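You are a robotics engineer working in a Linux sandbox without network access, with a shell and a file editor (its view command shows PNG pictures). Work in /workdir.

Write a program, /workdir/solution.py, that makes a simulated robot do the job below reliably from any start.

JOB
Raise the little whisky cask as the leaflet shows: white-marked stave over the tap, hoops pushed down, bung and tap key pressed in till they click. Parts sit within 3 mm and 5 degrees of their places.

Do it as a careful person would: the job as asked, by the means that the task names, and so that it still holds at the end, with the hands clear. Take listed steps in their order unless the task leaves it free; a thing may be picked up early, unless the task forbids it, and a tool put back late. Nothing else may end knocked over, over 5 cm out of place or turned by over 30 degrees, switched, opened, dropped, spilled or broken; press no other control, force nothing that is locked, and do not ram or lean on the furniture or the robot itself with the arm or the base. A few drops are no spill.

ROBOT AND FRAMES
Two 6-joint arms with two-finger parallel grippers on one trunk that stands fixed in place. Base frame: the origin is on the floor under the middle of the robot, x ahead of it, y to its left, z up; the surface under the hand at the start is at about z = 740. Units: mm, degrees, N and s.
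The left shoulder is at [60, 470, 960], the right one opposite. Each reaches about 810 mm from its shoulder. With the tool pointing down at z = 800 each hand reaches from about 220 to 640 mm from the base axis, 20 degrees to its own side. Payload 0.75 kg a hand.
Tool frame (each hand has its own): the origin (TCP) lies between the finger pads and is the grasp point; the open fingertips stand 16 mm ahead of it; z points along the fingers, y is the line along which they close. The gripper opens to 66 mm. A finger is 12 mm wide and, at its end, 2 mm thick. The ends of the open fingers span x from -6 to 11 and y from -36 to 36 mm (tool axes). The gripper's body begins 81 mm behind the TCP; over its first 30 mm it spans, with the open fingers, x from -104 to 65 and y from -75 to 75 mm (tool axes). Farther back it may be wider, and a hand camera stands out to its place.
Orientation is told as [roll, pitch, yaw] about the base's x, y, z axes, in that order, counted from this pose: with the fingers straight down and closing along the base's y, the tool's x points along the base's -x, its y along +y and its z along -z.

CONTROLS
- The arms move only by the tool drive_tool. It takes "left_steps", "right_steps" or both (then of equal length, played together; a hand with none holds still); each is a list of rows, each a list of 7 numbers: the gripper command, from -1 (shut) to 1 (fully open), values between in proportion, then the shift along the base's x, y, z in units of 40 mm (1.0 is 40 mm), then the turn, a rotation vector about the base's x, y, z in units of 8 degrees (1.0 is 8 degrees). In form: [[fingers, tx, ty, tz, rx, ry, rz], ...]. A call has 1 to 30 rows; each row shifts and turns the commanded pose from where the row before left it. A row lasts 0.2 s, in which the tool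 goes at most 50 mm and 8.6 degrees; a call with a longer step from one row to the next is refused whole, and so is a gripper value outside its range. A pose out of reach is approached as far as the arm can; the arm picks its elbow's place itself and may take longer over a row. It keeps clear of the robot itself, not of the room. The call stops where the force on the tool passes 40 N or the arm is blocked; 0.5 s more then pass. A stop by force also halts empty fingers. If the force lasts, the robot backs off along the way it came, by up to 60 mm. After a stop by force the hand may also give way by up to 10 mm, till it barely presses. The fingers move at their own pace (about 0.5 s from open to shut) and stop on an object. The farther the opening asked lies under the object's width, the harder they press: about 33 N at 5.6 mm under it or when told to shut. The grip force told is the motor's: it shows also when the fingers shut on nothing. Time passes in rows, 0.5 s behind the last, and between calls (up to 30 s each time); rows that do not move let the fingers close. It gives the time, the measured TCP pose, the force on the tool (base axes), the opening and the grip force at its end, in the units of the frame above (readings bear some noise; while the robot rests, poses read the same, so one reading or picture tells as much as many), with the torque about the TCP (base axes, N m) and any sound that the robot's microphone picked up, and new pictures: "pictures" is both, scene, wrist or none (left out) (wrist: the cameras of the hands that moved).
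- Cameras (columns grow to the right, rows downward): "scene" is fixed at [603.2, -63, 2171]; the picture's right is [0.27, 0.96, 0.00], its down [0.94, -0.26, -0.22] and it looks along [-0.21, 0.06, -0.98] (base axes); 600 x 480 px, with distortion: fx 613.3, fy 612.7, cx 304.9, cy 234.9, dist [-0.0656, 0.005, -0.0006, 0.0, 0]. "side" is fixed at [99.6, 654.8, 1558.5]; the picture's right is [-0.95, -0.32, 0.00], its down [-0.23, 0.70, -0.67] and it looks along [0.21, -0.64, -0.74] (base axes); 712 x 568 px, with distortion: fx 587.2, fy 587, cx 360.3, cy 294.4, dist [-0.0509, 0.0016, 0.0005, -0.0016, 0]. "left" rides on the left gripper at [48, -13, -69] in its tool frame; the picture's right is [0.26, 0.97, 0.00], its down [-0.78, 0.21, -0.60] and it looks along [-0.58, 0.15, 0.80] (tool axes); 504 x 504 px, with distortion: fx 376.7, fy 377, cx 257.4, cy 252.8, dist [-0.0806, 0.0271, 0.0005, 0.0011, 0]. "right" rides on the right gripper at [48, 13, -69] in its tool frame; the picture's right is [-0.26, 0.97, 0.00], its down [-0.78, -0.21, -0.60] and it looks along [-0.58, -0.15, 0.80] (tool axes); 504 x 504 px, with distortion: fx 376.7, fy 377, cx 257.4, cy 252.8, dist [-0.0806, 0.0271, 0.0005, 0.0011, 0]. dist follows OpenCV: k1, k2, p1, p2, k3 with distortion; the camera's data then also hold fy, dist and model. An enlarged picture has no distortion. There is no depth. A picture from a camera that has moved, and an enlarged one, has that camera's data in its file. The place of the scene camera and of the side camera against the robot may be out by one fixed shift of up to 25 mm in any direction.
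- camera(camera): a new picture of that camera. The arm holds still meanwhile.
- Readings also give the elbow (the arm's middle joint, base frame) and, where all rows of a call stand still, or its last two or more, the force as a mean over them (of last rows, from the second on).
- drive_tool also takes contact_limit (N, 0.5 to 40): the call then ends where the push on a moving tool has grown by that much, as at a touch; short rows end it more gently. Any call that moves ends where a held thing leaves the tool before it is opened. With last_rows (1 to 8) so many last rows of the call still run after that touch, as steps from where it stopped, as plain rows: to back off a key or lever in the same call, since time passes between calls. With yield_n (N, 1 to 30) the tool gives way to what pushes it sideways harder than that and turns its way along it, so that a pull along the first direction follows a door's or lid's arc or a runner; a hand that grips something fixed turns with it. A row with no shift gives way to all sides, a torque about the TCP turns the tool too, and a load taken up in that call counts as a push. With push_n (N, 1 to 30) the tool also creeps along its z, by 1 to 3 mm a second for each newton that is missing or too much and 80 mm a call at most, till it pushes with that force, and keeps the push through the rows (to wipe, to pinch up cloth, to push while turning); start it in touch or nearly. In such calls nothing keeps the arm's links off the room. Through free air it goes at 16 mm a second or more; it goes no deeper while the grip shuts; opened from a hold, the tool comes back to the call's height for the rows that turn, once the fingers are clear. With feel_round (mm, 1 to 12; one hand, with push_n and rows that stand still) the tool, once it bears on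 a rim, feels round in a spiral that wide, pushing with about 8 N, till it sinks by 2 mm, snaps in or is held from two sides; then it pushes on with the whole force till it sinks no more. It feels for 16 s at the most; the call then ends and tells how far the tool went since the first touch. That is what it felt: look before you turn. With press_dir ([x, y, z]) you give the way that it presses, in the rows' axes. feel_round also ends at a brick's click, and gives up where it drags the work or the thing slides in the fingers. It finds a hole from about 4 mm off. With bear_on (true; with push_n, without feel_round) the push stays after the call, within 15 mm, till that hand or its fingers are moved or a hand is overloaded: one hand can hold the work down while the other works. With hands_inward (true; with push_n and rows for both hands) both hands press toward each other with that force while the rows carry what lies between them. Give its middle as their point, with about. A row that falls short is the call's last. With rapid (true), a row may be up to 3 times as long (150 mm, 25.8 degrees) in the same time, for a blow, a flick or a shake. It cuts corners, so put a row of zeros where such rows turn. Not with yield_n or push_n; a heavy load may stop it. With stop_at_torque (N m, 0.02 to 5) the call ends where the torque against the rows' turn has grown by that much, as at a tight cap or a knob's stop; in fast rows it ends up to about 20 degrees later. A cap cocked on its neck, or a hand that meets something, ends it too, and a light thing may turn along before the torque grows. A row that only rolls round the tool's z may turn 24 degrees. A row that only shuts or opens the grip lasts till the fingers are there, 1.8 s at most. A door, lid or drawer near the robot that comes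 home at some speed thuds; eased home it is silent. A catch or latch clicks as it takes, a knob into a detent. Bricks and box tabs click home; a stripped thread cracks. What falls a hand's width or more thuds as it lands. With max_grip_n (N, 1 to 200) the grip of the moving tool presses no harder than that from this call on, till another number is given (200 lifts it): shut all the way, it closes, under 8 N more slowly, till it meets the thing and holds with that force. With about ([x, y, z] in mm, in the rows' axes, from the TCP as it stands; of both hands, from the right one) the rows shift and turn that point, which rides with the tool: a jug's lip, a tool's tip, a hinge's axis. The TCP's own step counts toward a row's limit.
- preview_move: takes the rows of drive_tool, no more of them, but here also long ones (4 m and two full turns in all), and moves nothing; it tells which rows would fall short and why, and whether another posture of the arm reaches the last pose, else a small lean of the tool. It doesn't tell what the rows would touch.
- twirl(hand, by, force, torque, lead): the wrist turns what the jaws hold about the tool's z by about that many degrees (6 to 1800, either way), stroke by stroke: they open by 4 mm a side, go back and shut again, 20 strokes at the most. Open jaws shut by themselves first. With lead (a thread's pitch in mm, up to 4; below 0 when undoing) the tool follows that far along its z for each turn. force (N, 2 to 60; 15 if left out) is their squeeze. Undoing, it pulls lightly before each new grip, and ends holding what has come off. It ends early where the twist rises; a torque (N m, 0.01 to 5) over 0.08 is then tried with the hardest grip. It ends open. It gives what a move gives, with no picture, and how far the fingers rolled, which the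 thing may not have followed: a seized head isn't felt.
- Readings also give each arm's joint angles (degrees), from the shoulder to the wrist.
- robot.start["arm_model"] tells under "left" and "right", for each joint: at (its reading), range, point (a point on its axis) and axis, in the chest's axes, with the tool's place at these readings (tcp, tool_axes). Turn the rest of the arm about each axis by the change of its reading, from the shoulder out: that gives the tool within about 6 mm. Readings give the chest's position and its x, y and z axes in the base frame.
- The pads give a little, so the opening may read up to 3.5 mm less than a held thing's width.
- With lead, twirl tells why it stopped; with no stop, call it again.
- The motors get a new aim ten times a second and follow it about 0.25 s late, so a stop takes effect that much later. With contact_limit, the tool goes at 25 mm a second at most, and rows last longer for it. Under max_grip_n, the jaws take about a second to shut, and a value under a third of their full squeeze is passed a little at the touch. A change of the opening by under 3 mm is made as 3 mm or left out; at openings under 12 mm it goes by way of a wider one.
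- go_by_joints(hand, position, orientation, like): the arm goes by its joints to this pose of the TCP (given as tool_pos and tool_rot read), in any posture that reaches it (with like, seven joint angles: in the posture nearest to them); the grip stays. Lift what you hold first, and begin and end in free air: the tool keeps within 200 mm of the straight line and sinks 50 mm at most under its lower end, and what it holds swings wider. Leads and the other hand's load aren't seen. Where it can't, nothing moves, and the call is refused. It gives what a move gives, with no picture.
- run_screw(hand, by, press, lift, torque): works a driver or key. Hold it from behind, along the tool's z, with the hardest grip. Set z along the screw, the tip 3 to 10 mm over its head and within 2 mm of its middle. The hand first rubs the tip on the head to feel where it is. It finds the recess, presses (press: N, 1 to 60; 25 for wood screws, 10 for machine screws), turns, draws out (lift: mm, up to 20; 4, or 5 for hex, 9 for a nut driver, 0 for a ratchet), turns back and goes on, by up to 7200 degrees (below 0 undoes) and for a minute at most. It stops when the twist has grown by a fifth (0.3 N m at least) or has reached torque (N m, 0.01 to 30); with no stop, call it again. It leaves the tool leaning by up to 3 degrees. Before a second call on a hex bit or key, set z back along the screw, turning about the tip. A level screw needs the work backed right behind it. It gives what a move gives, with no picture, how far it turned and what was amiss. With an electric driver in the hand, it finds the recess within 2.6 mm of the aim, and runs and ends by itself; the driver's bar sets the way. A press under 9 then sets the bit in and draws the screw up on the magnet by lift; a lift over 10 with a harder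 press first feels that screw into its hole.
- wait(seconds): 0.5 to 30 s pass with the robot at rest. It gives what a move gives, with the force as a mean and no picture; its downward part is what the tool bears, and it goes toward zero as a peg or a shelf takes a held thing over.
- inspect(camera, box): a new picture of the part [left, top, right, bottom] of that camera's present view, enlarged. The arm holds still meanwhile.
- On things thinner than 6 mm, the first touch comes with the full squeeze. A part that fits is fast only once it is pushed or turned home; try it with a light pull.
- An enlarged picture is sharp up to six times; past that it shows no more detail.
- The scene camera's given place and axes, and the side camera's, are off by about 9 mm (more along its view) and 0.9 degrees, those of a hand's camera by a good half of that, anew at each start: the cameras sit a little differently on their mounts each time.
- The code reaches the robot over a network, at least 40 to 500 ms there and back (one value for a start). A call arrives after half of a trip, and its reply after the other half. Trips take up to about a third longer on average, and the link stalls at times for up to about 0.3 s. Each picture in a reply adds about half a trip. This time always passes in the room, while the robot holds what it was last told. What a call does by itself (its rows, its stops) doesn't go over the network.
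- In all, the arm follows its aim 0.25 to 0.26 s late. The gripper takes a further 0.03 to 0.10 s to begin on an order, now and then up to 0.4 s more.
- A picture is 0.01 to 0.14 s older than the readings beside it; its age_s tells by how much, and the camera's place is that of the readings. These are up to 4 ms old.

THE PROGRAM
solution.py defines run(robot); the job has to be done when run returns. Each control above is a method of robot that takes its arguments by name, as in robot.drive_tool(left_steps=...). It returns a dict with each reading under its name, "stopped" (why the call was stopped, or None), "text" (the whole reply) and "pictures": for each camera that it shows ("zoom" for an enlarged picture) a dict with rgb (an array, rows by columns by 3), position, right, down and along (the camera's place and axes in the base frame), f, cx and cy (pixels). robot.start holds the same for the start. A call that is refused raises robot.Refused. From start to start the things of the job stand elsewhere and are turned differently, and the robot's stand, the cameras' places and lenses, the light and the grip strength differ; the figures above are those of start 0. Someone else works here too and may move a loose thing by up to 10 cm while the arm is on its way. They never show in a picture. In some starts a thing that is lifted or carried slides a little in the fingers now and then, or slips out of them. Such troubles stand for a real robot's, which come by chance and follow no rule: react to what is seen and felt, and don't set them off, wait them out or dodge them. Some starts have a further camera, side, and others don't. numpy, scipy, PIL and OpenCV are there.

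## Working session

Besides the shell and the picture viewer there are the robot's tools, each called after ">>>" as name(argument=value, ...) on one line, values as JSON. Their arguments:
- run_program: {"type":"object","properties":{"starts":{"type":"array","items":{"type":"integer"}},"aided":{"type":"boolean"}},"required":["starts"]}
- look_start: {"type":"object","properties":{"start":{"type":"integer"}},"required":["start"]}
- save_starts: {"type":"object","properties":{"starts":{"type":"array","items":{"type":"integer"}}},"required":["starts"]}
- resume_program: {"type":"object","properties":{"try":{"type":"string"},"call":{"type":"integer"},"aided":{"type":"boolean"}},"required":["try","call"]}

Start 0 reads:
time_s: 0.0
left_tool_pos: [321.8, 145.4, 1062.0]
left_tool_rot: [0.7, 0.7, 0.0]
left_ft_force: [-0.4, 0.3, 0.4]
left_moment: [-0.02, -0.05, 0.0]
left_gripper_width: 66.0
left_gripper_force: 0.0
left_joint angles: [51.1, 12.1, 0.0, 73.9, 0.1, 94.9, 51.0]
left_elbow: [136.2, 376.2, 1241.0]
right_tool_pos: [265.2, -115.2, 1094.3]
right_tool_rot: [-0.7, 0.5, 0.1]
right_ft_force: [0.0, -0.4, -0.2]
right_moment: [-0.01, -0.03, 0.0]
right_gripper_width: 66.0
right_gripper_force: 0.0
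right_joint angles: [59.9, 11.3, 0.0, 68.8, 0.1, 100.7, 59.8]
right_elbow: [119.0, -369.0, 1242.9]
chest position: [0.1, -0.1, 959.9]
chest axes: [[1.0, 0.0004, 0.0], [-0.0004, 1.0, 0.0], [0.0, 0.0, 1.0]]
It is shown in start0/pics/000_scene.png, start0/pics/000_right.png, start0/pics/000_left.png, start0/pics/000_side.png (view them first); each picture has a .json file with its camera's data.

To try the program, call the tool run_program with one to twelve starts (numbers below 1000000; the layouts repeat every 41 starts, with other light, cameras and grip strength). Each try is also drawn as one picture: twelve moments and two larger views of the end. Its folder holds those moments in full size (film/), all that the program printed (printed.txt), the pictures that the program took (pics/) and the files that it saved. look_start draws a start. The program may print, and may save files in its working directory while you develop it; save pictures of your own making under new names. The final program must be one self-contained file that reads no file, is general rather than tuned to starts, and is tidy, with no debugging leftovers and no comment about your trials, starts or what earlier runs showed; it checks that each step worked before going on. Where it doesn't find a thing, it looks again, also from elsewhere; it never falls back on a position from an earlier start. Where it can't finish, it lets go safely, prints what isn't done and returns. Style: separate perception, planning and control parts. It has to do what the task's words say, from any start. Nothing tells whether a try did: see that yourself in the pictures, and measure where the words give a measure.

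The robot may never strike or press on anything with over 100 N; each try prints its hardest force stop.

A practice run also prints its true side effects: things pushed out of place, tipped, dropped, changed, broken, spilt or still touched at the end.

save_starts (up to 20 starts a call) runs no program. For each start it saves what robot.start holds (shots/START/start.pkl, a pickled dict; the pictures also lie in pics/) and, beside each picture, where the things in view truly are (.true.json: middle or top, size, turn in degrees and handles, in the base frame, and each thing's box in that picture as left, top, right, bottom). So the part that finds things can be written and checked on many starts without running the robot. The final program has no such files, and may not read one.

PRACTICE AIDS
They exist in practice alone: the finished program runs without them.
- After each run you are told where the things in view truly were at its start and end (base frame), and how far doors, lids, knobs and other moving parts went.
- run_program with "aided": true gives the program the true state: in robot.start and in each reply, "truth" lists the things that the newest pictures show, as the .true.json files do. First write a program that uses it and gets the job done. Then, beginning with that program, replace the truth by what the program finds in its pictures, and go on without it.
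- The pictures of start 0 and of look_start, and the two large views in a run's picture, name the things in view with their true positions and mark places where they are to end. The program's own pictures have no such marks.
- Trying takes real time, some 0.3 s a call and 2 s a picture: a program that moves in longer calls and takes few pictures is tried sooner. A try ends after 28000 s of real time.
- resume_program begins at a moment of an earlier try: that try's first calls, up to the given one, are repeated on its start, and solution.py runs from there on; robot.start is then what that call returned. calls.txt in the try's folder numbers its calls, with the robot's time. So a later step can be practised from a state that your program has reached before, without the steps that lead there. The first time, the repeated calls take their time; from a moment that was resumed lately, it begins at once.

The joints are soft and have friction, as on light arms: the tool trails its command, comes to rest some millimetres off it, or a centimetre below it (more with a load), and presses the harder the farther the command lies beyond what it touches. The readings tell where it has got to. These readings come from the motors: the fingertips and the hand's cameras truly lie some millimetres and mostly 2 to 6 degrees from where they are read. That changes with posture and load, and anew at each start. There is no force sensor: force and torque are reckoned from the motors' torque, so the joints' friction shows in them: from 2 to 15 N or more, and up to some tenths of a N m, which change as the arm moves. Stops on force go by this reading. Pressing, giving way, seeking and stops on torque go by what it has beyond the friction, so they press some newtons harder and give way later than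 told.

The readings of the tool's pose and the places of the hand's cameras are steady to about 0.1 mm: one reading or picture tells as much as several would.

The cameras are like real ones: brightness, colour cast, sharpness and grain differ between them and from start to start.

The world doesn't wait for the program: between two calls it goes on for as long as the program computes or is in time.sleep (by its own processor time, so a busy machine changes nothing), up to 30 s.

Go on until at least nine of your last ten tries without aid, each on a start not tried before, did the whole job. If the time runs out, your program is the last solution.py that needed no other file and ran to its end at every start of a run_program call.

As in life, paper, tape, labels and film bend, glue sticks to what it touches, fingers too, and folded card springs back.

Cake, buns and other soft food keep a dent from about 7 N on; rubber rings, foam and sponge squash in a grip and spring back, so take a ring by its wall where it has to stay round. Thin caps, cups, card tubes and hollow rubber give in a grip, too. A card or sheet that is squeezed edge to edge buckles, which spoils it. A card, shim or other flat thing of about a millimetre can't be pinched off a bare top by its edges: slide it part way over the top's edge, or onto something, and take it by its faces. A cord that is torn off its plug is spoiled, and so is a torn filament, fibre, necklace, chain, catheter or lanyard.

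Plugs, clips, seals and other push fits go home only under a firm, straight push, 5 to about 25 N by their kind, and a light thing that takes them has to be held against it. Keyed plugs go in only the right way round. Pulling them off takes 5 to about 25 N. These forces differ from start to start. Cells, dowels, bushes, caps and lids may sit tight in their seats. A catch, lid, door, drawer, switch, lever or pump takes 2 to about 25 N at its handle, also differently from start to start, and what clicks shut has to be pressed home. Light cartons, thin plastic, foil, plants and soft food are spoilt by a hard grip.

```bash
cd /workdir && ls -laR . | head -60 && cat start0/pics/*.json | head -200
```

```text
.:
total 16
drwxr-xr-x  4 agent agent 4096 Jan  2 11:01 .
drwxr-xr-x 22 root  root  4096 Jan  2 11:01 ..
drwxr-xr-x  2 agent agent 4096 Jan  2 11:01 pics
drwxr-xr-x  3 agent agent 4096 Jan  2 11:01 start0

./pics:
total 8
drwxr-xr-x 2 agent agent 4096 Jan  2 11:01 .
drwxr-xr-x 4 agent agent 4096 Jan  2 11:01 ..

./start0:
total 12
drwxr-xr-x 3 agent agent 4096 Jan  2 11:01 .
drwxr-xr-x 4 agent agent 4096 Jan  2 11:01 ..
drwxr-xr-x 2 agent agent 4096 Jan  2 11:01 pics

./start0/pics:
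total 1636
drwxr-xr-x 2 agent agent   4096 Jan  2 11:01 .
drwxr-xr-x 3 agent agent   4096 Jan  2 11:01 ..
-rw-r--r-- 1 agent agent    274 Jan  1  1970 000_left.json
-rw-r--r-- 1 agent agent 312749 Jan  1  1970 000_left.png
-rw-r--r-- 1 agent agent    276 Jan  1  1970 000_right.json
-rw-r--r-- 1 agent agent 374979 Jan  1  1970 000_right.png
-rw-r--r-- 1 agent agent    270 Jan  1  1970 000_scene.json
-rw-r--r-- 1 agent agent 383131 Jan  1  1970 000_scene.png
-rw-r--r-- 1 agent agent    274 Jan  1  1970 000_side.json
-rw-r--r-- 1 agent agent 571370 Jan  1  1970 000_side.png
{"position": [274.7, 132.0, 1132.0], "right": [-0.2557, 0.9667, 0.0152], "down": [0.7826, 0.1979, 0.5902], "along": [0.5675, 0.1628, -0.8071], "f": 376.7, "cx": 257.4, "cy": 252.8, "fy": 377.0, "dist": [-0.0806, 0.0271, 0.0005, 0.0011, 0], "model": "radial", "age_s": 0.054}{"position": [217.9, -102.1, 1162.5], "right": [0.2536, 0.9672, -0.0132], "down": [0.781, -0.1966, 0.5927], "along": [0.5707, -0.1606, -0.8053], "f": 376.7, "cx": 257.4, "cy": 252.8, "fy": 377.0, "dist": [-0.0806, 0.0271, 0.0005, 0.0011, 0], "model": "radial", "age_s": 0.032}{"position": [603.2, -63.0, 2171.0], "right": [0.2705, 0.9627, 0.0], "down": [0.9391, -0.2639, -0.2203], "along": [-0.2121, 0.0596, -0.9754], "f": 613.3, "cx": 304.9, "cy": 234.9, "fy": 612.7, "dist": [-0.0656, 0.005, -0.0006, 0.0, 0], "model": "radial", "age_s": 0.029}{"position": [99.6, 654.8, 1558.5], "right": [-0.9491, -0.315, 0.0], "down": [-0.2335, 0.7037, -0.6711], "along": [0.2114, -0.6369, -0.7414], "f": 587.2, "cx": 360.3, "cy": 294.4, "fy": 587.0, "dist": [-0.0509, 0.0016, 0.0005, -0.0016, 0], "model": "radial", "age_s": 0.051}
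```

View /workdir/start0/pics/000_scene.png

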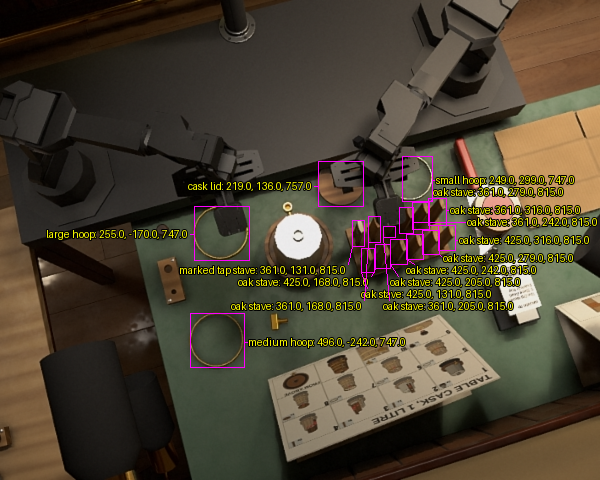

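View /workdir/start0/pics/000_side.png

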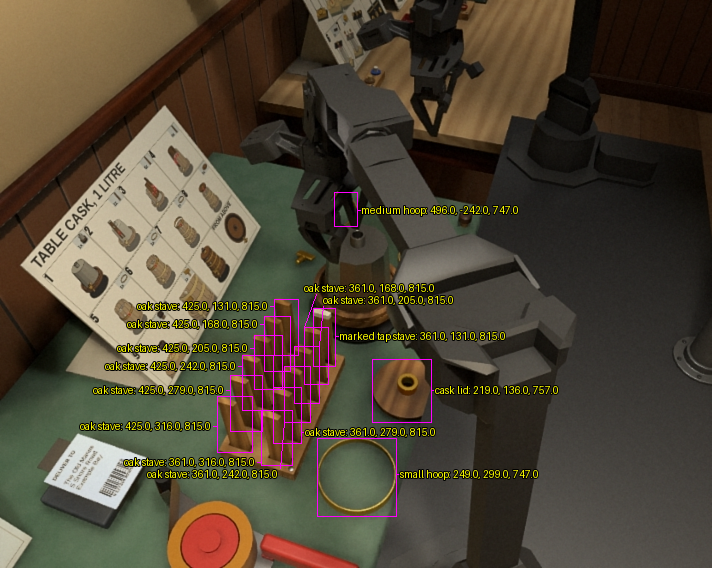

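View /workdir/start0/pics/000_left.png

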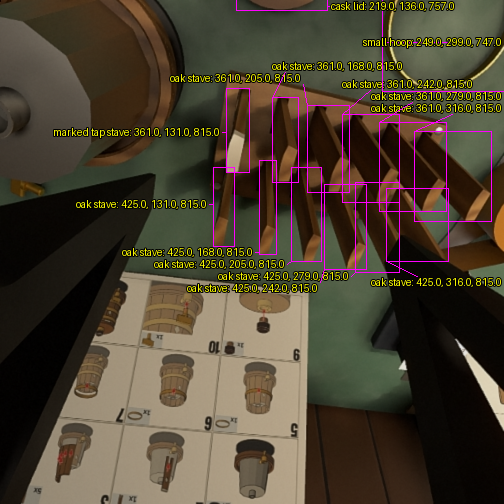

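View /workdir/start0/pics/000_right.png

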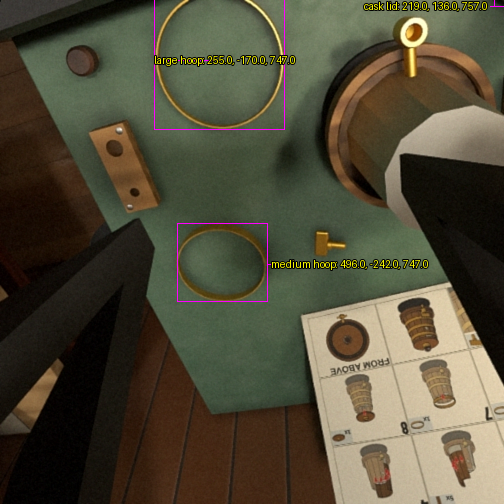

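>>> save_starts(starts=[0,1,2,3,4,5,6,7,8,9,10,11,12,13,14,15,16,17,18,19])

```text
shots/0: start.pkl, pics/000_scene.true.json, pics/000_right.true.json, pics/000_left.true.json, pics/000_side.true.json
shots/1: start.pkl, pics/000_scene.true.json, pics/000_right.true.json, pics/000_left.true.json, pics/000_side.true.json
shots/2: start.pkl, pics/000_scene.true.json, pics/000_right.true.json, pics/000_left.true.json, pics/000_side.true.json
shots/3: start.pkl, pics/000_scene.true.json, pics/000_right.true.json, pics/000_left.true.json, pics/000_side.true.json
shots/4: start.pkl, pics/000_scene.true.json, pics/000_right.true.json, pics/000_left.true.json, pics/000_side.true.json
shots/5: start.pkl, pics/000_scene.true.json, pics/000_right.true.json, pics/000_left.true.json, pics/000_side.true.json
shots/6: start.pkl, pics/000_scene.true.json, pics/000_right.true.json, pics/000_left.true.json, pics/000_side.true.json
shots/7: start.pkl, pics/000_scene.true.json, pics/000_right.true.json, pics/000_left.true.json, pics/000_side.true.json
shots/8: start.pkl, pics/000_scene.true.json, pics/000_right.true.json, pics/000_left.true.json, pics/000_side.true.json
shots/9: start.pkl, pics/000_scene.true.json, pics/000_right.true.json, pics/000_left.true.json, pics/000_side.true.json
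shots/10: start.pkl, pics/000_scene.true.json, pics/000_right.true.json, pics/000_left.true.json, pics/000_side.true.json
shots/11: start.pkl, pics/000_scene.true.json, pics/000_right.true.json, pics/000_left.true.json, pics/000_side.true.json
shots/12: start.pkl, pics/000_scene.true.json, pics/000_right.true.json, pics/000_left.true.json, pics/000_side.true.json
shots/13: start.pkl, pics/000_scene.true.json, pics/000_right.true.json, pics/000_left.true.json, pics/000_side.true.json
shots/14: start.pkl, pics/000_scene.true.json, pics/000_right.true.json, pics/000_left.true.json, pics/000_side.true.json
shots/15: start.pkl, pics/000_scene.true.json, pics/000_right.true.json, pics/000_left.true.json, pics/000_side.true.json
shots/16: start.pkl, pics/000_scene.true.json, pics/000_right.true.json, pics/000_left.true.json, pics/000_side.true.json
shots/17: start.pkl, pics/000_scene.true.json, pics/000_right.true.json, pics/000_left.true.json, pics/000_side.true.json
shots/18: start.pkl, pics/000_scene.true.json, pics/000_right.true.json, pics/000_left.true.json, pics/000_side.true.json
shots/19: start.pkl, pics/000_scene.true.json, pics/000_right.true.json, pics/000_left.true.json, pics/000_side.true.json
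```

```bash
cd /workdir && nproc && free -g && python3 -c "import cv2, scipy, numpy; print(cv2.__version__, scipy.__version__, numpy.__version__)"; python3 --version; pip list 2>/dev/null
```

```text
2
               total        used        free      shared  buff/cache   available
Mem:               3           0           3           0           0           3
Swap:              0           0           0
4.12.0 1.16.1 2.3.5
Python 3.13.15
```

```bash
cd /workdir && ls shots/0 shots/0/pics && cat shots/0/pics/000_scene.true.json && python3 -c "
import pickle
d=pickle.load(open('shots/0/start.pkl','rb'))
for k,v in d.items():
    if k=='pictures':
        for c,p in v.items(): print(c,{a:(b if a!='rgb' else b.shape) for a,b in p.items()})
    else: print(k,':',v)
"
```

```text
shots/0:
pics
start.pkl

shots/0/pics:
000_left.json
000_left.png
000_left.true.json
000_right.json
000_right.png
000_right.true.json
000_scene.json
000_scene.png
000_scene.true.json
000_side.json
000_side.png
000_side.true.json
{"time_s": 0.0, "things": [{"name": "marked tap stave", "centre": [361.0, 131.0, 815.0], "size": [34.0, 9.0, 140.0], "yaw": 0.0, "tilt": 0, "foot_top_z": [745.0, 885.0], "box": [352, 220, 364, 246]}, {"name": "oak stave", "centre": [425.0, 316.0, 815.0], "size": [34.0, 9.0, 140.0], "yaw": 0.0, "tilt": 0, "foot_top_z": [745.0, 885.0], "box": [438, 225, 455, 250]}, {"name": "oak stave", "centre": [425.0, 279.0, 815.0], "size": [34.0, 9.0, 140.0], "yaw": 0.0, "tilt": 0, "foot_top_z": [745.0, 885.0], "box": [422, 230, 439, 254]}, {"name": "oak stave", "centre": [425.0, 242.0, 815.0], "size": [34.0, 9.0, 140.0], "yaw": 0.0, "tilt": 0, "foot_top_z": [745.0, 885.0], "box": [406, 234, 423, 259]}, {"name": "oak stave", "centre": [425.0, 205.0, 815.0], "size": [34.0, 9.0, 140.0],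 "yaw": 0.0, "tilt": 0, "foot_top_z": [745.0, 885.0], "box": [390, 239, 407, 264]}, {"name": "oak stave", "centre": [425.0, 168.0, 815.0], "size": [34.0, 9.0, 140.0], "yaw": 0.0, "tilt": 0, "foot_top_z": [745.0, 885.0], "box": [375, 244, 390, 268]}, {"name": "oak stave", "centre": [425.0, 131.0, 815.0], "size": [34.0, 9.0, 140.0], "yaw": 0.0, "tilt": 0, "foot_top_z": [745.0, 885.0], "box": [361, 248, 374, 272]}, {"name": "oak stave", "centre": [361.0, 316.0, 815.0], "size": [34.0, 9.0, 140.0], "yaw": 0.0, "tilt": 0, "foot_top_z": [745.0, 885.0], "box": [428, 198, 446, 225]}, {"name": "oak stave", "centre": [361.0, 279.0, 815.0], "size": [34.0, 9.0, 140.0], "yaw": 0.0, "tilt": 0, "foot_top_z": [745.0, 885.0], "box": [412, 202, 429, 229]}, {"name": "oak stave", "centre": [361.0, 242.0, 815.0], "size": [34.0, 9.0, 140.0], "yaw": 0.0, "tilt": 0, "foot_top_z": [745.0, 885.0], "box": [399, 207, 413, 233]}, {"name": "oak stave", "centre": [361.0, 205.0, 815.0], "size": [34.0, 9.0, 140.0], "yaw": 0.0, "tilt": 0, "foot_top_z": [745.0, 885.0], "box": [383, 226, 395, 237]}, {"name": "oak stave", "centre": [361.0, 168.0, 815.0], "size": [34.0, 9.0, 140.0], "yaw": 0.0, "tilt": 0, "foot_top_z": [745.0, 885.0], "box": [368, 216, 380, 242]}, {"name": "large hoop", "centre": [255.0, -170.0, 747.0], "size": [131.0, 131.0, 14.0], "yaw": 90.0, "tilt": 0, "foot_top_z": [740.0, 754.0], "box": [194, 206, 249, 260]}, {"name": "medium hoop", "centre": [496.0, -242.0, 747.0], "size": [124.0, 124.0, 14.0], "yaw": -91.0, "tilt": 0, "foot_top_z": [740.0, 754.0], "box": [190, 313, 244, 367]}, {"name": "small hoop", "centre": [249.0, 299.0, 747.0], "size": [117.0, 117.0, 14.0], "yaw": 94.0, "tilt": 0, "foot_top_z": [740.0, 754.0], "box": [402, 156, 432, 201]}, {"name": "cask lid", "centre": [219.0, 136.0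, 757.0], "size": [112.0, 112.0, 34.0], "yaw": 91.0, "tilt": 0, "foot_top_z": [740.0, 774.0], "box": [318, 161, 363, 206]}]}stopped : None
text : time_s: 0.0
left_tool_pos: [321.8, 145.4, 1062.0]
left_tool_rot: [0.7, 0.7, 0.0]
left_ft_force: [-0.4, 0.3, 0.4]
left_moment: [-0.02, -0.05, 0.0]
left_gripper_width: 66.0
left_gripper_force: 0.0
left_joint angles: [51.1, 12.1, 0.0, 73.9, 0.1, 94.9, 51.0]
left_elbow: [136.2, 376.2, 1241.0]
right_tool_pos: [265.2, -115.2, 1094.3]
right_tool_rot: [-0.7, 0.5, 0.1]
right_ft_force: [0.0, -0.4, -0.2]
right_moment: [-0.01, -0.03, 0.0]
right_gripper_width: 66.0
right_gripper_force: 0.0
right_joint angles: [59.9, 11.3, 0.0, 68.8, 0.1, 100.7, 59.8]
right_elbow: [119.0, -369.0, 1242.9]
chest position: [0.1, -0.1, 959.9]
chest axes: [[1.0, 0.0004, 0.0], [-0.0004, 1.0, 0.0], [0.0, 0.0, 1.0]]
time_s : 0.0
left_tool_pos : [321.8, 145.4, 1062.0]
left_tool_rot : [0.7, 0.7, 0.0]
left_ft_force : [-0.4, 0.3, 0.4]
left_moment : [-0.02, -0.05, 0.0]
left_gripper_width : 66.0
left_gripper_force : 0.0
left_joint angles : [51.1, 12.1, 0.0, 73.9, 0.1, 94.9, 51.0]
left_elbow : [136.2, 376.2, 1241.0]
right_tool_pos : [265.2, -115.2, 1094.3]
right_tool_rot : [-0.7, 0.5, 0.1]
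right_ft_force : [0.0, -0.4, -0.2]
right_moment : [-0.01, -0.03, 0.0]
right_gripper_width : 66.0
right_gripper_force : 0.0
right_joint angles : [59.9, 11.3, 0.0, 68.8, 0.1, 100.7, 59.8]
right_elbow : [119.0, -369.0, 1242.9]
chest position : [0.1, -0.1, 959.9]
chest axes : [[1.0, 0.0004, 0.0], [-0.0004, 1.0, 0.0], [0.0, 0.0, 1.0]]
scene {'position': array([ 603.2,  -63. , 2171. ]), 'right': array([0.2705, 0.9627, 0.    ]), 'down': array([ 0.9391, -0.2639, -0.2203]), 'along': array([-0.2121,  0.0596, -0.9754]), 'f': 613.3, 'cx': 304.9, 'cy': 234.9, 'fy': 612.7, 'dist': array([-0.0656,  0.005 , -0.0006,  0.    ,  0.    ]), 'model': 'radial', 'age_s': 0.029, 'rgb': (480, 600, 3)}
right {'position': array([ 217.9, -102.1, 1162.5]), 'right': array([ 0.2536,  0.9672, -0.0132]), 'down': array([ 0.781 , -0.1966,  0.5927]), 'along': array([ 0.5707, -0.1606, -0.8053]), 'f': 376.7, 'cx': 257.4, 'cy': 252.8, 'fy': 377.0, 'dist': array([-0.0806,  0.0271,  0.0005,  0.0011,  0.    ]), 'model': 'radial', 'age_s': 0.032, 'rgb': (504, 504, 3)}
left {'position': array([ 274.7,  132. , 1132. ]), 'right': array([-0.2557,  0.9667,  0.0152]), 'down': array([0.7826, 0.1979, 0.5902]), 'along': array([ 0.5675,  0.1628, -0.8071]), 'f': 376.7, 'cx': 257.4, 'cy': 252.8, 'fy': 377.0, 'dist': array([-0.0806,  0.0271,  0.0005,  0.0011,  0.    ]), 'model': 'radial', 'age_s': 0.054, 'rgb': (504, 504, 3)}
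side {'position': array([  99.6,  654.8, 1558.5]), 'right': array([-0.9491, -0.315 ,  0.    ]), 'down': array([-0.2335,  0.7037, -0.6711]), 'along': array([ 0.2114, -0.6369, -0.7414]), 'f': 587.2, 'cx': 360.3, 'cy': 294.4, 'fy': 587.0, 'dist': array([-0.0509,  0.0016,  0.0005, -0.0016,  0.    ]), 'model': 'radial', 'age_s': 0.051, 'rgb': (568, 712, 3)}
arm_model : {'left': {'at': [51.07, 12.15, 0.0, 73.9, 0.14, 94.94, 51.0], 'range': [[-175.0, 175.0], [-104.0, 70.0], [0.0, 0.0], [2.0, 178.0], [-175.0, 175.0], [-105.0, 126.0], [-175.0, 175.0]], 'point': [[60.0, 470.0, -48.1], [60.0, 470.0, 0.0], [60.0, 470.0, 0.0], [136.2, 375.6, 280.7], [261.6, 220.4, 294.5], [324.3, 142.8, 301.4], [323.0, 144.0, 196.7]], 'axis': [[0.0, 0.0, -1.0], [0.778, 0.6283, 0.0], [0.0, 0.0, 0.0], [0.778, 0.6283, 0.0], [-0.6268, 0.7761, -0.069], [0.7781, 0.6282, -0.0024], [0.0127, -0.0119, 0.9998]], 'slides': [False, False, False, False, False, False, False], 'tcp': [321.8, 145.1, 101.7], 'tool_axes': [[-0.9999, 0.0006, 0.0119], [0.0007, 0.9999, 0.0119], [-0.0119, 0.0119, -0.9999]]}, 'right': {'at': [59.91, 11.31, 0.0, 68.8, 0.1, 100.75, 59.77], 'range': [[-175.0, 175.0], [-104.0, 70.0], [0.0, 0.0], [2.0, 178.0], [-175.0, 175.0], [-105.0, 126.0], [-175.0, 175.0]], 'point': [[60.0, -470.0, -48.0], [60.0, -470.0, 0.0], [60.0, -470.0, 0.0], [118.8, -368.6, 282.5], [217.5, -198.1, 316.9], [266.9, -112.9, 334.0], [266.0, -114.1, 229.3]], 'axis': [[0.0, 0.0, 1.0], [-0.8653, 0.5013, 0.0], [0.0, 0.0, 0.0], [-0.8653, 0.5013, 0.0], [0.4938, 0.8524, 0.1718], [-0.8654, 0.501, 0.0017], [-0.0089, -0.012, -0.9999]], 'slides': [False, False, False, False, False, False, False], 'tcp': [265.2, -115.3, 134.3], 'tool_axes': [[-1.0, -0.0019, 0.0082], [-0.002, 0.9999, -0.012], [-0.0081, -0.012, -0.9999]]}}
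```

>>> save_starts(starts=[20,21,22,23,24,25,26,27,28,29,30,31,32,33,34,35,36,37,38,39])

```text
shots/20: start.pkl, pics/000_scene.true.json, pics/000_right.true.json, pics/000_left.true.json, pics/000_side.true.json
shots/21: start.pkl, pics/000_scene.true.json, pics/000_right.true.json, pics/000_left.true.json, pics/000_side.true.json
shots/22: start.pkl, pics/000_scene.true.json, pics/000_right.true.json, pics/000_left.true.json, pics/000_side.true.json
shots/23: start.pkl, pics/000_scene.true.json, pics/000_right.true.json, pics/000_left.true.json, pics/000_side.true.json
shots/24: start.pkl, pics/000_scene.true.json, pics/000_right.true.json, pics/000_left.true.json, pics/000_side.true.json
shots/25: start.pkl, pics/000_scene.true.json, pics/000_right.true.json, pics/000_left.true.json, pics/000_side.true.json
shots/26: start.pkl, pics/000_scene.true.json, pics/000_right.true.json, pics/000_left.true.json, pics/000_side.true.json
shots/27: start.pkl, pics/000_scene.true.json, pics/000_right.true.json, pics/000_left.true.json, pics/000_side.true.json
shots/28: start.pkl, pics/000_scene.true.json, pics/000_right.true.json, pics/000_left.true.json, pics/000_side.true.json
shots/29: start.pkl, pics/000_scene.true.json, pics/000_right.true.json, pics/000_left.true.json, pics/000_side.true.json
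shots/30: start.pkl, pics/000_scene.true.json, pics/000_right.true.json, pics/000_left.true.json, pics/000_side.true.json
shots/31: start.pkl, pics/000_scene.true.json, pics/000_right.true.json, pics/000_left.true.json, pics/000_side.true.json
shots/32: start.pkl, pics/000_scene.true.json, pics/000_right.true.json, pics/000_left.true.json, pics/000_side.true.json
shots/33: start.pkl, pics/000_scene.true.json, pics/000_right.true.json, pics/000_left.true.json, pics/000_side.true.json
shots/34: start.pkl, pics/000_scene.true.json, pics/000_right.true.json, pics/000_left.true.json, pics/000_side.true.json
shots/35: start.pkl, pics/000_scene.true.json, pics/000_right.true.json, pics/000_left.true.json, pics/000_side.true.json
shots/36: start.pkl, pics/000_scene.true.json, pics/000_right.true.json, pics/000_left.true.json, pics/000_side.true.json
shots/37: start.pkl, pics/000_scene.true.json, pics/000_right.true.json, pics/000_left.true.json, pics/000_side.true.json
shots/38: start.pkl, pics/000_scene.true.json, pics/000_right.true.json, pics/000_left.true.json, pics/000_side.true.json
shots/39: start.pkl, pics/000_scene.true.json, pics/000_right.true.json, pics/000_left.true.json, pics/000_side.true.json
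```

```bash
cd /workdir && mkdir -p tmp && cat > tmp/mont.py <<'E'
import pickle, numpy as np, cv2,sys
def load(s): return pickle.load(open(f'/workdir/shots/{s}/start.pkl','rb'))
for g in range(0,40,6):
    ims=[load(s)['pictures']['scene']['rgb'] for s in range(g,min(g+6,40))]
    ims=[cv2.resize(i,(600,480)) for i in ims]
    while len(ims)<6: ims.append(np.zeros_like(ims[0]))
    m=np.vstack([np.hstack(ims[:3]),np.hstack(ims[3:])])
    cv2.imwrite(f'tmp/m{g}.png',m[...,::-1])
for s in range(40):
    d=load(s); print(s,list(d['pictures']),d['pictures']['scene']['rgb'].shape,d['pictures']['scene']['position'],d['pictures']['scene']['f'],d['pictures']['left']['f'],d['left_tool_pos'],d['right_tool_pos'],d['chest position'])
E
python3 tmp/mont.py
```

```text
0 ['scene', 'right', 'left', 'side'] (480, 600, 3) [ 603.2  -63.  2171. ] 613.3 376.7 [321.8, 145.4, 1062.0] [265.2, -115.2, 1094.3] [0.1, -0.1, 959.9]
1 ['scene', 'right', 'left', 'side'] (480, 600, 3) [  52.6  855.  1226.5] 590.1 376.7 [310.0, 170.4, 1062.1] [286.5, -35.2, 1060.6] [-0.1, 0.2, 960.0]
2 ['scene', 'right', 'left', 'side'] (480, 600, 3) [  59.3  740.  1313.4] 560.6 376.7 [305.5, 177.6, 1062.3] [277.7, -78.7, 1104.7] [0.1, -0.0, 960.0]
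3 ['scene', 'right', 'left', 'side'] (480, 600, 3) [  68.6  894.8 1176.7] 494.9 376.7 [309.4, 411.1, 1130.5] [394.6, -468.8, 1034.7] [0.2, 0.1, 960.0]
4 ['scene', 'right', 'left', 'side'] (480, 600, 3) [ 244.   935.1 1148.2] 509.6 376.7 [317.0, 272.9, 1140.8] [282.7, -55.1, 1061.1] [0.1, 0.0, 960.2]
5 ['scene', 'right', 'left', 'side'] (480, 600, 3) [-253.9  751.6 1302.1] 546.7 376.7 [271.7, 378.3, 1179.9] [395.3, -471.2, 1035.3] [-0.1, 0.0, 960.0]
6 ['scene', 'right', 'left', 'side'] (480, 600, 3) [ 439.7 -194.6 1791.7] 484.4 376.7 [349.6, 228.9, 1062.7] [283.2, -53.4, 1060.6] [-0.1, 0.0, 960.0]
7 ['scene', 'right', 'left', 'side'] (480, 600, 3) [ -602.  -1127.5  1606. ] 613.3 376.7 [314.7, 729.4, 1052.2] [321.6, -145.6, 1061.5] [0.1, 0.0, 959.9]
8 ['scene', 'right', 'left', 'side'] (480, 600, 3) [ 123.6  953.2 1236.5] 498.1 376.7 [279.3, 425.5, 1138.4] [395.3, -471.1, 1035.5] [-0.0, 0.1, 960.0]
9 ['scene', 'right', 'left', 'side'] (480, 600, 3) [  35.8  752.5 1277.2] 558.4 376.7 [263.4, 119.4, 1110.5] [268.0, -107.0, 1061.5] [-0.1, -0.0, 959.9]
10 ['scene', 'right', 'left', 'side'] (480, 600, 3) [ -13.1  779.6 1217.1] 522.0 376.7 [348.8, 231.2, 1089.2] [284.7, -46.2, 1060.8] [0.0, 0.0, 959.9]
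11 ['scene', 'right', 'left', 'side'] (480, 600, 3) [  35.7  884.2 1127.8] 510.5 376.7 [337.3, 246.5, 1102.2] [288.0, -14.4, 1060.1] [0.1, 0.0, 959.9]
12 ['scene', 'right', 'left', 'side'] (480, 600, 3) [ 245.3  937.5 1101.9] 519.3 376.7 [342.4, 370.0, 1097.9] [287.1, -20.2, 1060.8] [0.1, 0.0, 960.1]
13 ['scene', 'right', 'left', 'side'] (480, 600, 3) [ 255.7  921.8 1304.2] 483.5 376.7 [294.2, 196.8, 1134.8] [283.5, -50.6, 1061.0] [-0.1, 0.2, 959.9]
14 ['scene', 'right', 'left', 'side'] (480, 600, 3) [  62.9  864.9 1183.6] 498.8 376.7 [342.7, 343.4, 1114.6] [288.9, -1.3, 1060.4] [0.0, 0.1, 960.2]
15 ['scene', 'right', 'left', 'side'] (480, 600, 3) [ 104.9 1144.3 1342.6] 613.3 376.7 [337.5, 247.0, 1062.1] [271.7, -98.2, 1108.4] [0.1, 0.1, 960.2]
16 ['scene', 'right', 'left', 'side'] (480, 600, 3) [  57.   885.6 1263.5] 521.8 376.7 [319.3, 320.5, 1168.1] [287.2, -25.6, 1060.9] [-0.0, -0.1, 959.8]
17 ['scene', 'right', 'left', 'side'] (480, 600, 3) [  56.3  813.  1316.4] 613.3 376.7 [299.9, 188.4, 1100.6] [282.2, -56.0, 1060.6] [0.0, -0.0, 960.0]
18 ['scene', 'right', 'left', 'side'] (480, 600, 3) [ 168.3 1220.7 1346.1] 613.3 376.7 [322.3, 380.2, 1088.0] [287.4, -23.7, 1060.4] [-0.0, 0.0, 959.9]
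19 ['scene', 'right', 'left', 'side'] (480, 600, 3) [  11.5  850.1 1225.2] 593.0 376.7 [303.8, 181.4, 1095.2] [275.7, -84.2, 1061.3] [-0.1, -0.0, 960.0]
20 ['scene', 'right', 'left', 'side'] (480, 600, 3) [ -81.7 1135.4 1372.6] 613.3 376.7 [310.6, 169.2, 1062.3] [278.6, -72.5, 1061.3] [0.1, 0.1, 959.8]
21 ['scene', 'right', 'left', 'side'] (480, 600, 3) [ 120.7  685.5 1306. ] 449.2 376.7 [269.8, 103.9, 1109.5] [267.8, -107.4, 1062.0] [0.0, -0.2, 960.0]
22 ['scene', 'right', 'left', 'side'] (480, 600, 3) [  56.3 1105.9 1331.8] 613.3 376.7 [302.3, 182.9, 1086.1] [278.4, -75.1, 1060.9] [-0.0, -0.0, 960.1]
23 ['scene', 'right', 'left', 'side'] (480, 600, 3) [ 142.4  -44.  1804.2] 509.5 376.7 [280.3, 311.1, 1154.8] [287.9, -20.4, 1060.3] [0.0, 0.0, 960.0]
24 ['scene', 'right', 'left', 'side'] (480, 600, 3) [-436.6 1326.9 1420.2] 613.3 376.7 [314.1, 162.4, 1061.8] [268.1, -106.2, 1061.8] [-0.1, -0.1, 959.9]
25 ['scene', 'right', 'left', 'side'] (480, 600, 3) [  34.2  749.1 1222.4] 564.7 376.7 [308.4, 173.1, 1081.9] [272.6, -95.2, 1061.2] [-0.0, -0.1, 960.1]
26 ['scene', 'right', 'left', 'side'] (480, 600, 3) [  88.   945.3 1268.2] 493.3 376.7 [350.1, 416.7, 1151.7] [395.2, -470.9, 1034.7] [0.0, 0.1, 959.8]
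27 ['scene', 'right', 'left', 'side'] (480, 600, 3) [ -51.7 1227.2 1362.1] 613.3 376.7 [295.2, 296.4, 1165.3] [282.5, -56.1, 1060.5] [0.1, 0.0, 959.9]
28 ['scene', 'right', 'left', 'side'] (480, 600, 3) [ -23.6 1055.8 1452.9] 613.3 376.7 [305.1, 178.8, 1061.8] [268.7, -105.5, 1104.8] [-0.0, 0.0, 960.0]
29 ['scene', 'right', 'left', 'side'] (480, 600, 3) [-314.  -562.7 1367.6] 472.5 376.7 [324.0, 421.9, 1180.0] [394.8, -469.9, 1034.8] [-0.0, -0.1, 960.0]
30 ['scene', 'right', 'left', 'side'] (480, 600, 3) [ 220.   943.5 1308.7] 452.9 376.7 [276.4, 314.9, 1174.5] [288.3, -10.8, 1060.0] [-0.1, -0.0, 959.9]
31 ['scene', 'right', 'left', 'side'] (480, 600, 3) [  35.  1049.1 1395. ] 613.3 376.7 [311.2, 734.2, 1108.5] [267.7, -108.3, 1061.4] [-0.1, -0.0, 959.8]
32 ['scene', 'right', 'left', 'side'] (480, 600, 3) [ 538.6 -376.2 2165.5] 613.3 376.7 [282.1, 61.5, 1061.0] [331.6, -252.9, 1062.0] [0.1, 0.1, 960.1]
33 ['scene', 'right', 'left', 'side'] (480, 600, 3) [ 228.8  920.4 1197.8] 499.1 376.7 [378.4, 247.0, 1061.8] [285.9, -38.6, 1060.4] [-0.1, 0.1, 959.9]
34 ['scene', 'right', 'left', 'side'] (480, 600, 3) [ -54.8  743.3 1329.7] 613.3 376.7 [311.9, 166.7, 1061.7] [278.8, -73.4, 1060.9] [0.1, -0.1, 960.1]
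35 ['scene', 'right', 'left', 'side'] (480, 600, 3) [ 115.5  884.1 1205.6] 454.4 376.7 [428.0, 331.1, 1062.2] [288.2, -3.7, 1060.3] [0.1, -0.1, 960.0]
36 ['scene', 'right', 'left', 'side'] (480, 600, 3) [  60.1  -31.4 1827.9] 502.8 376.7 [331.2, 255.9, 1091.5] [271.8, -94.8, 1061.2] [0.1, 0.1, 960.0]
37 ['scene', 'right', 'left', 'side'] (480, 600, 3) [ -56.8  893.1 1212.9] 509.4 376.7 [328.7, 354.8, 1117.3] [395.2, -469.1, 1035.0] [-0.1, 0.1, 960.0]
38 ['scene', 'right', 'left', 'side'] (480, 600, 3) [-153.8   60.3 2116.1] 613.3 376.7 [292.7, 199.1, 1123.4] [286.8, -29.4, 1060.8] [0.0, -0.0, 960.0]
39 ['scene', 'right', 'left', 'side'] (480, 600, 3) [ 120.8  885.  1277.6] 491.7 376.7 [347.8, 231.9, 1084.8] [282.9, -53.0, 1060.7] [0.2, 0.1, 960.1]
```

View /workdir/tmp/m0.png

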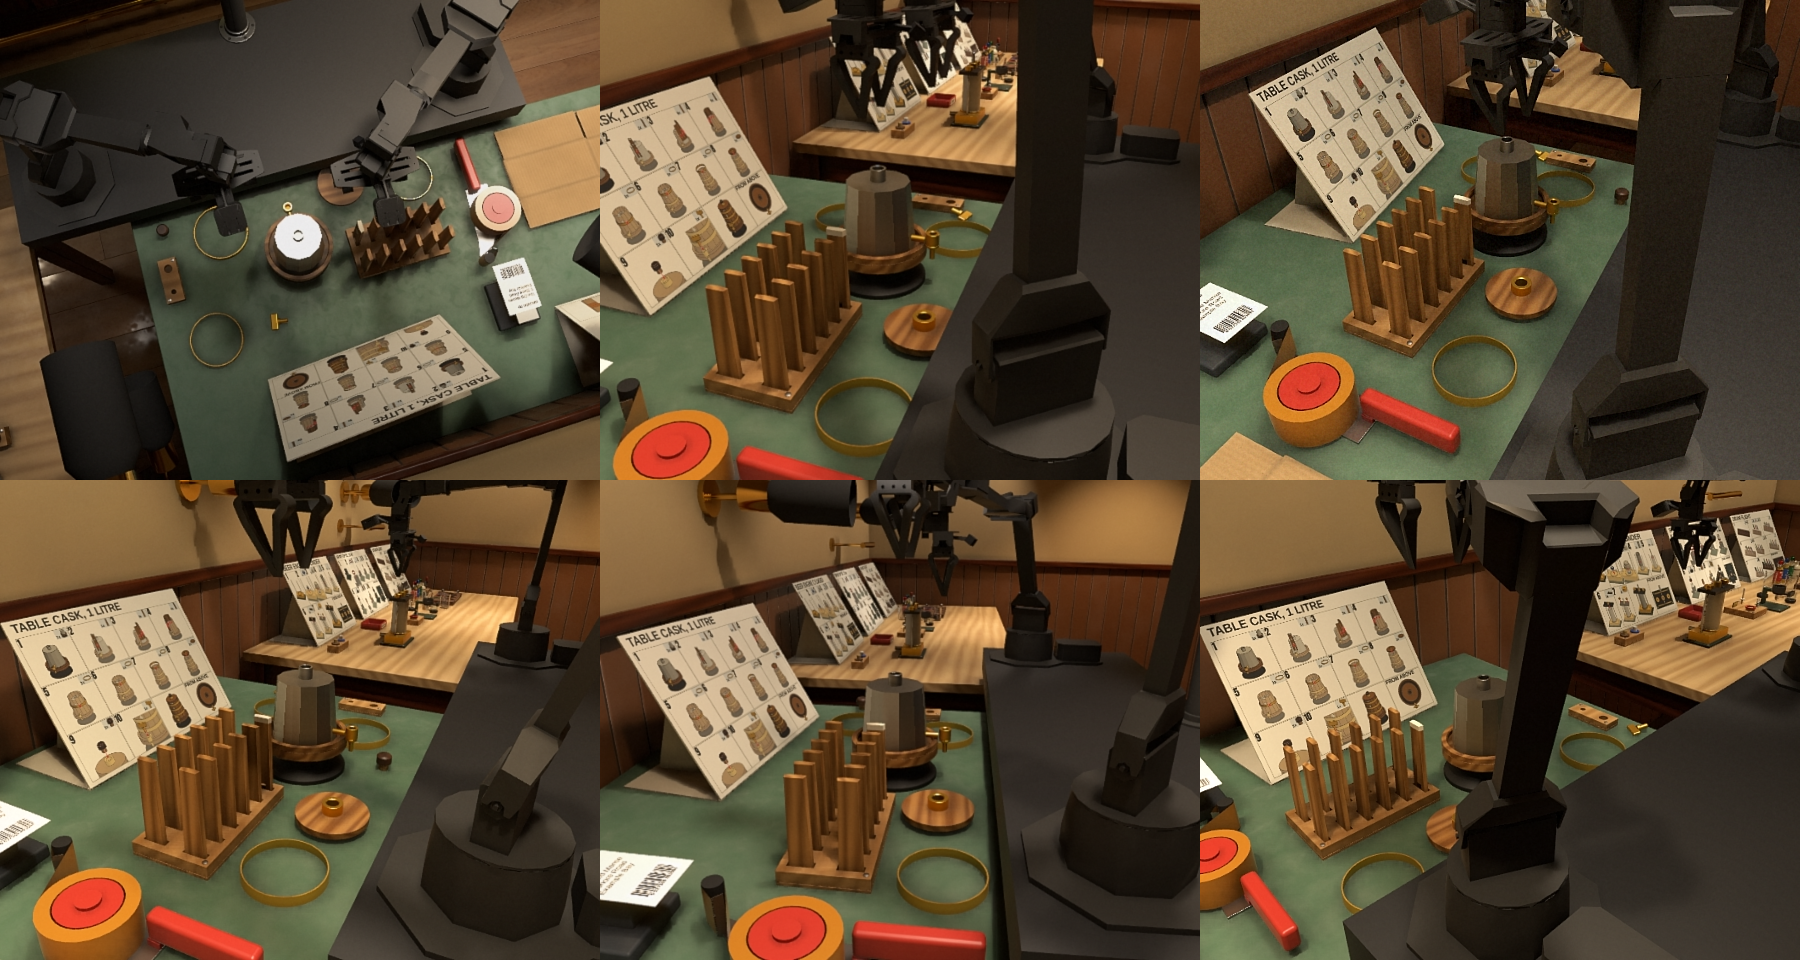

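```bash
cd /workdir && cat > tmp/tr.py <<'E'
import json,glob
for s in range(40):
    T={}
    for f in glob.glob(f'/workdir/shots/{s}/pics/*.true.json'):
        for t in json.load(open(f))['things']:
            T[(t['name'],tuple(t['centre']))]=t
    out=[]
    st=[k[1] for k in T if k[0]=='oak stave']
    for k,t in sorted(T.items()):
        if k[0]!='oak stave': out.append(f"{k[0][:9]}{[int(c) for c in k[1]]}y{t['yaw']:.0f}")
    print(s,len(st),' '.join(out))
E
python3 tmp/tr.py
```

```text
0 11 cask lid[219, 136, 757]y91 large hoo[255, -170, 747]y90 marked ta[361, 131, 815]y0 medium ho[496, -242, 747]y-91 small hoo[249, 299, 747]y94
1 11 cask lid[232, 185, 757]y89 large hoo[255, -120, 747]y90 marked ta[361, 180, 815]y0 medium ho[488, -135, 747]y-76 small hoo[250, 362, 747]y82
2 11 cask lid[299, 151, 757]y95 large hoo[359, -194, 747]y78 marked ta[411, 130, 815]y0 medium ho[532, -196, 747]y21 small hoo[293, 317, 747]y0
3 11 cask lid[288, 293, 757]y83 large hoo[347, -19, 747]y-94 marked ta[411, 280, 815]y0 medium ho[550, -62, 747]y115 small hoo[301, 430, 747]y91
4 11 cask lid[264, 239, 757]y94 large hoo[271, -90, 747]y85 marked ta[361, 230, 815]y0 medium ho[466, -130, 747]y-33 small hoo[248, 400, 747]y94
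5 11 cask lid[288, 344, 757]y88 large hoo[297, 4, 747]y84 marked ta[411, 330, 815]y0 medium ho[475, 12, 747]y54 small hoo[275, 496, 747]y89
6 11 cask lid[556, 92, 757]y85 large hoo[301, -158, 747]y86 marked ta[411, 180, 815]y0 medium ho[567, -88, 747]y87 small hoo[289, 326, 747]y96
7 11 cask lid[327, 148, 757]y95 large hoo[341, -190, 747]y95 marked ta[461, 130, 815]y0 medium ho[521, -173, 747]y101 small hoo[331, 307, 747]y-100
8 11 cask lid[273, 337, 757]y94 large hoo[305, 30, 747]y90 marked ta[411, 330, 815]y0 medium ho[521, -31, 747]y79 small hoo[294, 482, 747]y93
9 11 cask lid[281, 138, 757]y87 large hoo[289, -194, 747]y-3 marked ta[411, 131, 815]y0 medium ho[472, -183, 747]y113 small hoo[278, 311, 747]y5
10 11 cask lid[385, 241, 757]y95 large hoo[396, -98, 747]y76 marked ta[511, 231, 815]y0 medium ho[624, -90, 747]y136 small hoo[418, 406, 747]y88
11 11 cask lid[280, 242, 757]y98 large hoo[346, -79, 747]y102 marked ta[411, 230, 815]y0 medium ho[532, -85, 747]y145 small hoo[295, 405, 747]y89
12 11 cask lid[257, 244, 757]y95 large hoo[255, -70, 747]y90 marked ta[361, 230, 815]y0 medium ho[453, -64, 747]y3 small hoo[255, 399, 747]y91
13 11 cask lid[385, 240, 757]y85 large hoo[383, -77, 747]y88 marked ta[511, 231, 815]y0 medium ho[628, -108, 747]y154 small hoo[393, 391, 747]y84
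14 11 cask lid[353, 239, 757]y88 large hoo[361, -71, 747]y95 marked ta[461, 230, 815]y0 medium ho[579, -107, 747]y178 small hoo[339, 389, 747]y-69
15 11 cask lid[363, 192, 757]y84 large hoo[355, -120, 747]y90 marked ta[461, 180, 815]y0 medium ho[539, -151, 747]y163 small hoo[349, 336, 747]y86
16 11 cask lid[342, 233, 757]y90 large hoo[343, -66, 747]y92 marked ta[461, 230, 815]y0 medium ho[655, -125, 747]y180 small hoo[331, 408, 747]y86
17 11 cask lid[250, 188, 757]y91 large hoo[266, -143, 747]y101 marked ta[361, 181, 815]y0 medium ho[441, -145, 747]y177 small hoo[224, 362, 747]y87
18 11 cask lid[289, 234, 757]y91 large hoo[292, -95, 747]y100 marked ta[411, 230, 815]y0 medium ho[515, -80, 747]y106 small hoo[306, 388, 747]y95
19 11 cask lid[292, 183, 757]y90 large hoo[290, -130, 747]y92 marked ta[411, 181, 815]y0 medium ho[450, -144, 747]y-89 small hoo[296, 348, 747]y106
20 11 cask lid[240, 193, 757]y82 large hoo[295, -158, 747]y74 marked ta[361, 181, 815]y0 medium ho[485, -136, 747]y10 small hoo[236, 360, 747]y84
21 11 cask lid[360, 99, 757]y91 large hoo[373, -225, 747]y-90 marked ta[461, 81, 815]y0 medium ho[578, -238, 747]y101 small hoo[325, 241, 747]y87
22 11 cask lid[311, 145, 757]y91 large hoo[323, -176, 747]y91 marked ta[411, 130, 815]y0 medium ho[535, -185, 747]y109 small hoo[287, 291, 747]y93
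23 11 cask lid[280, 241, 757]y94 large hoo[319, -106, 747]y102 marked ta[411, 231, 815]y0 medium ho[501, -72, 747]y180 small hoo[299, 394, 747]y77
24 11 cask lid[295, 138, 757]y89 large hoo[305, -170, 747]y90 marked ta[411, 130, 815]y0 medium ho[483, -198, 747]y16 small hoo[305, 295, 747]y75
25 11 cask lid[292, 133, 757]y90 large hoo[297, -175, 747]y84 marked ta[411, 131, 815]y0 medium ho[467, -194, 747]y92 small hoo[272, 288, 747]y88
26 11 cask lid[295, 347, 757]y92 large hoo[335, 23, 747]y-91 marked ta[411, 330, 815]y0 medium ho[504, -24, 747]y10 small hoo[293, 491, 747]y84
27 11 cask lid[292, 233, 757]y90 large hoo[327, -75, 747]y87 marked ta[411, 231, 815]y0 medium ho[551, -165, 747]y-69 small hoo[302, 406, 747]y97
28 11 cask lid[287, 148, 757]y89 large hoo[286, -168, 747]y94 marked ta[411, 130, 815]y0 medium ho[535, -243, 747]y-85 small hoo[281, 292, 747]y99
29 11 cask lid[292, 283, 757]y90 large hoo[300, -36, 747]y109 marked ta[411, 280, 815]y0 medium ho[476, -29, 747]y78 small hoo[291, 446, 747]y110
30 11 cask lid[272, 294, 757]y87 large hoo[347, -22, 747]y-9 marked ta[411, 280, 815]y0 medium ho[570, 166, 747]y-92 small hoo[287, 454, 747]y-82
31 11 cask lid[347, 175, 757]y106 large hoo[355, -199, 747]y173 marked ta[461, 131, 815]y0 medium ho[596, -206, 747]y-3 small hoo[628, 216, 747]y85
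32 11 cask lid[255, -8, 757]y98 large hoo[277, -367, 747]y90 marked ta[361, -20, 815]y0 medium ho[517, -366, 747]y5 small hoo[247, 155, 747]y78
33 11 cask lid[335, 244, 757]y89 large hoo[381, -79, 747]y98 marked ta[461, 230, 815]y0 medium ho[613, 120, 747]y-80 small hoo[329, 402, 747]y83
34 11 cask lid[284, 136, 757]y91 large hoo[283, -183, 747]y86 marked ta[411, 130, 815]y0 medium ho[525, -297, 747]y104 small hoo[288, 280, 747]y99
35 11 cask lid[358, 239, 757]y85 large hoo[414, -82, 747]y-94 marked ta[461, 231, 815]y0 medium ho[584, -84, 747]y-83 small hoo[349, 407, 747]y101
36 11 cask lid[242, 183, 757]y90 large hoo[247, -159, 747]y71 marked ta[361, 180, 815]y0 medium ho[424, -133, 747]y82 small hoo[255, 350, 747]y82
37 11 cask lid[300, 340, 757]y89 large hoo[329, -18, 747]y105 marked ta[411, 330, 815]y0 medium ho[534, 9, 747]y10 small hoo[309, 488, 747]y95
38 11 cask lid[233, 195, 757]y92 large hoo[239, -125, 747]y93 marked ta[361, 180, 815]y0 medium ho[498, -120, 747]y99 small hoo[260, 333, 747]y92
39 11 cask lid[402, 242, 757]y96 large hoo[405, -70, 747]y90 marked ta[511, 230, 815]y0 medium ho[668, -137, 747]y-153 small hoo[398, 388, 747]y92
```

>>> look_start(start=1)

```text
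time_s: 0.0
left_tool_pos: [310.0, 170.4, 1062.1]
left_tool_rot: [0.7, 0.5, -0.1]
left_ft_force: [0.5, -0.5, -0.1]
left_moment: [-0.03, 0.0, 0.01]
left_gripper_width: 66.0
left_gripper_force: 0.0
left_joint angles: [50.2, 6.6, 0.0, 81.4, 0.0, 92.9, 50.0]
left_elbow: [120.1, 398.2, 1251.1]
right_tool_pos: [286.5, -35.2, 1060.6]
right_tool_rot: [-0.9, 0.5, 0.2]
right_ft_force: [-1.0, -0.3, 0.3]
right_moment: [0.01, -0.01, 0.03]
right_gripper_width: 66.0
right_gripper_force: 0.1
right_joint angles: [62.5, 30.3, 0.0, 46.0, 0.1, 104.8, 62.2]
right_elbow: [154.1, -290.1, 1188.9]
chest position: [-0.1, 0.2, 960.0]
chest axes: [[1.0, 0.0, 0.0], [0.0, 1.0, 0.0], [0.0, 0.0, 1.0]]
pictures: runs/003_start1/pics/000_scene.png, runs/003_start1/pics/000_right.png, runs/003_start1/pics/000_left.png, runs/003_start1/pics/000_side.png
```

View /workdir/runs/003_start1/pics/000_scene.png

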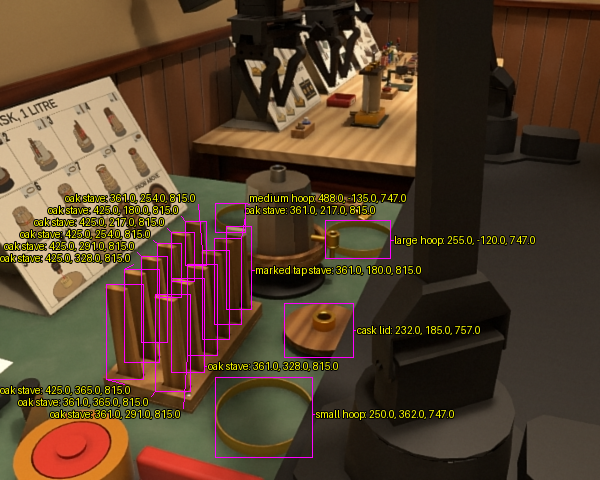

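```bash
cd /workdir && ls runs runs/* && python3 -c "
import cv2
i=cv2.imread('shots/1/pics/000_side.png'); print(i.shape)
a=[cv2.resize(cv2.imread(f'shots/{s}/pics/000_{c}.png'),(504,504)) for s in (1,2,10) for c in ('left','right')]
import numpy as np
cv2.imwrite('tmp/a.png',np.vstack([np.hstack(a[0::2]),np.hstack(a[1::2])]))
"
```

```text
runs:
003_start1

runs/003_start1:
pics
(568, 712, 3)
```

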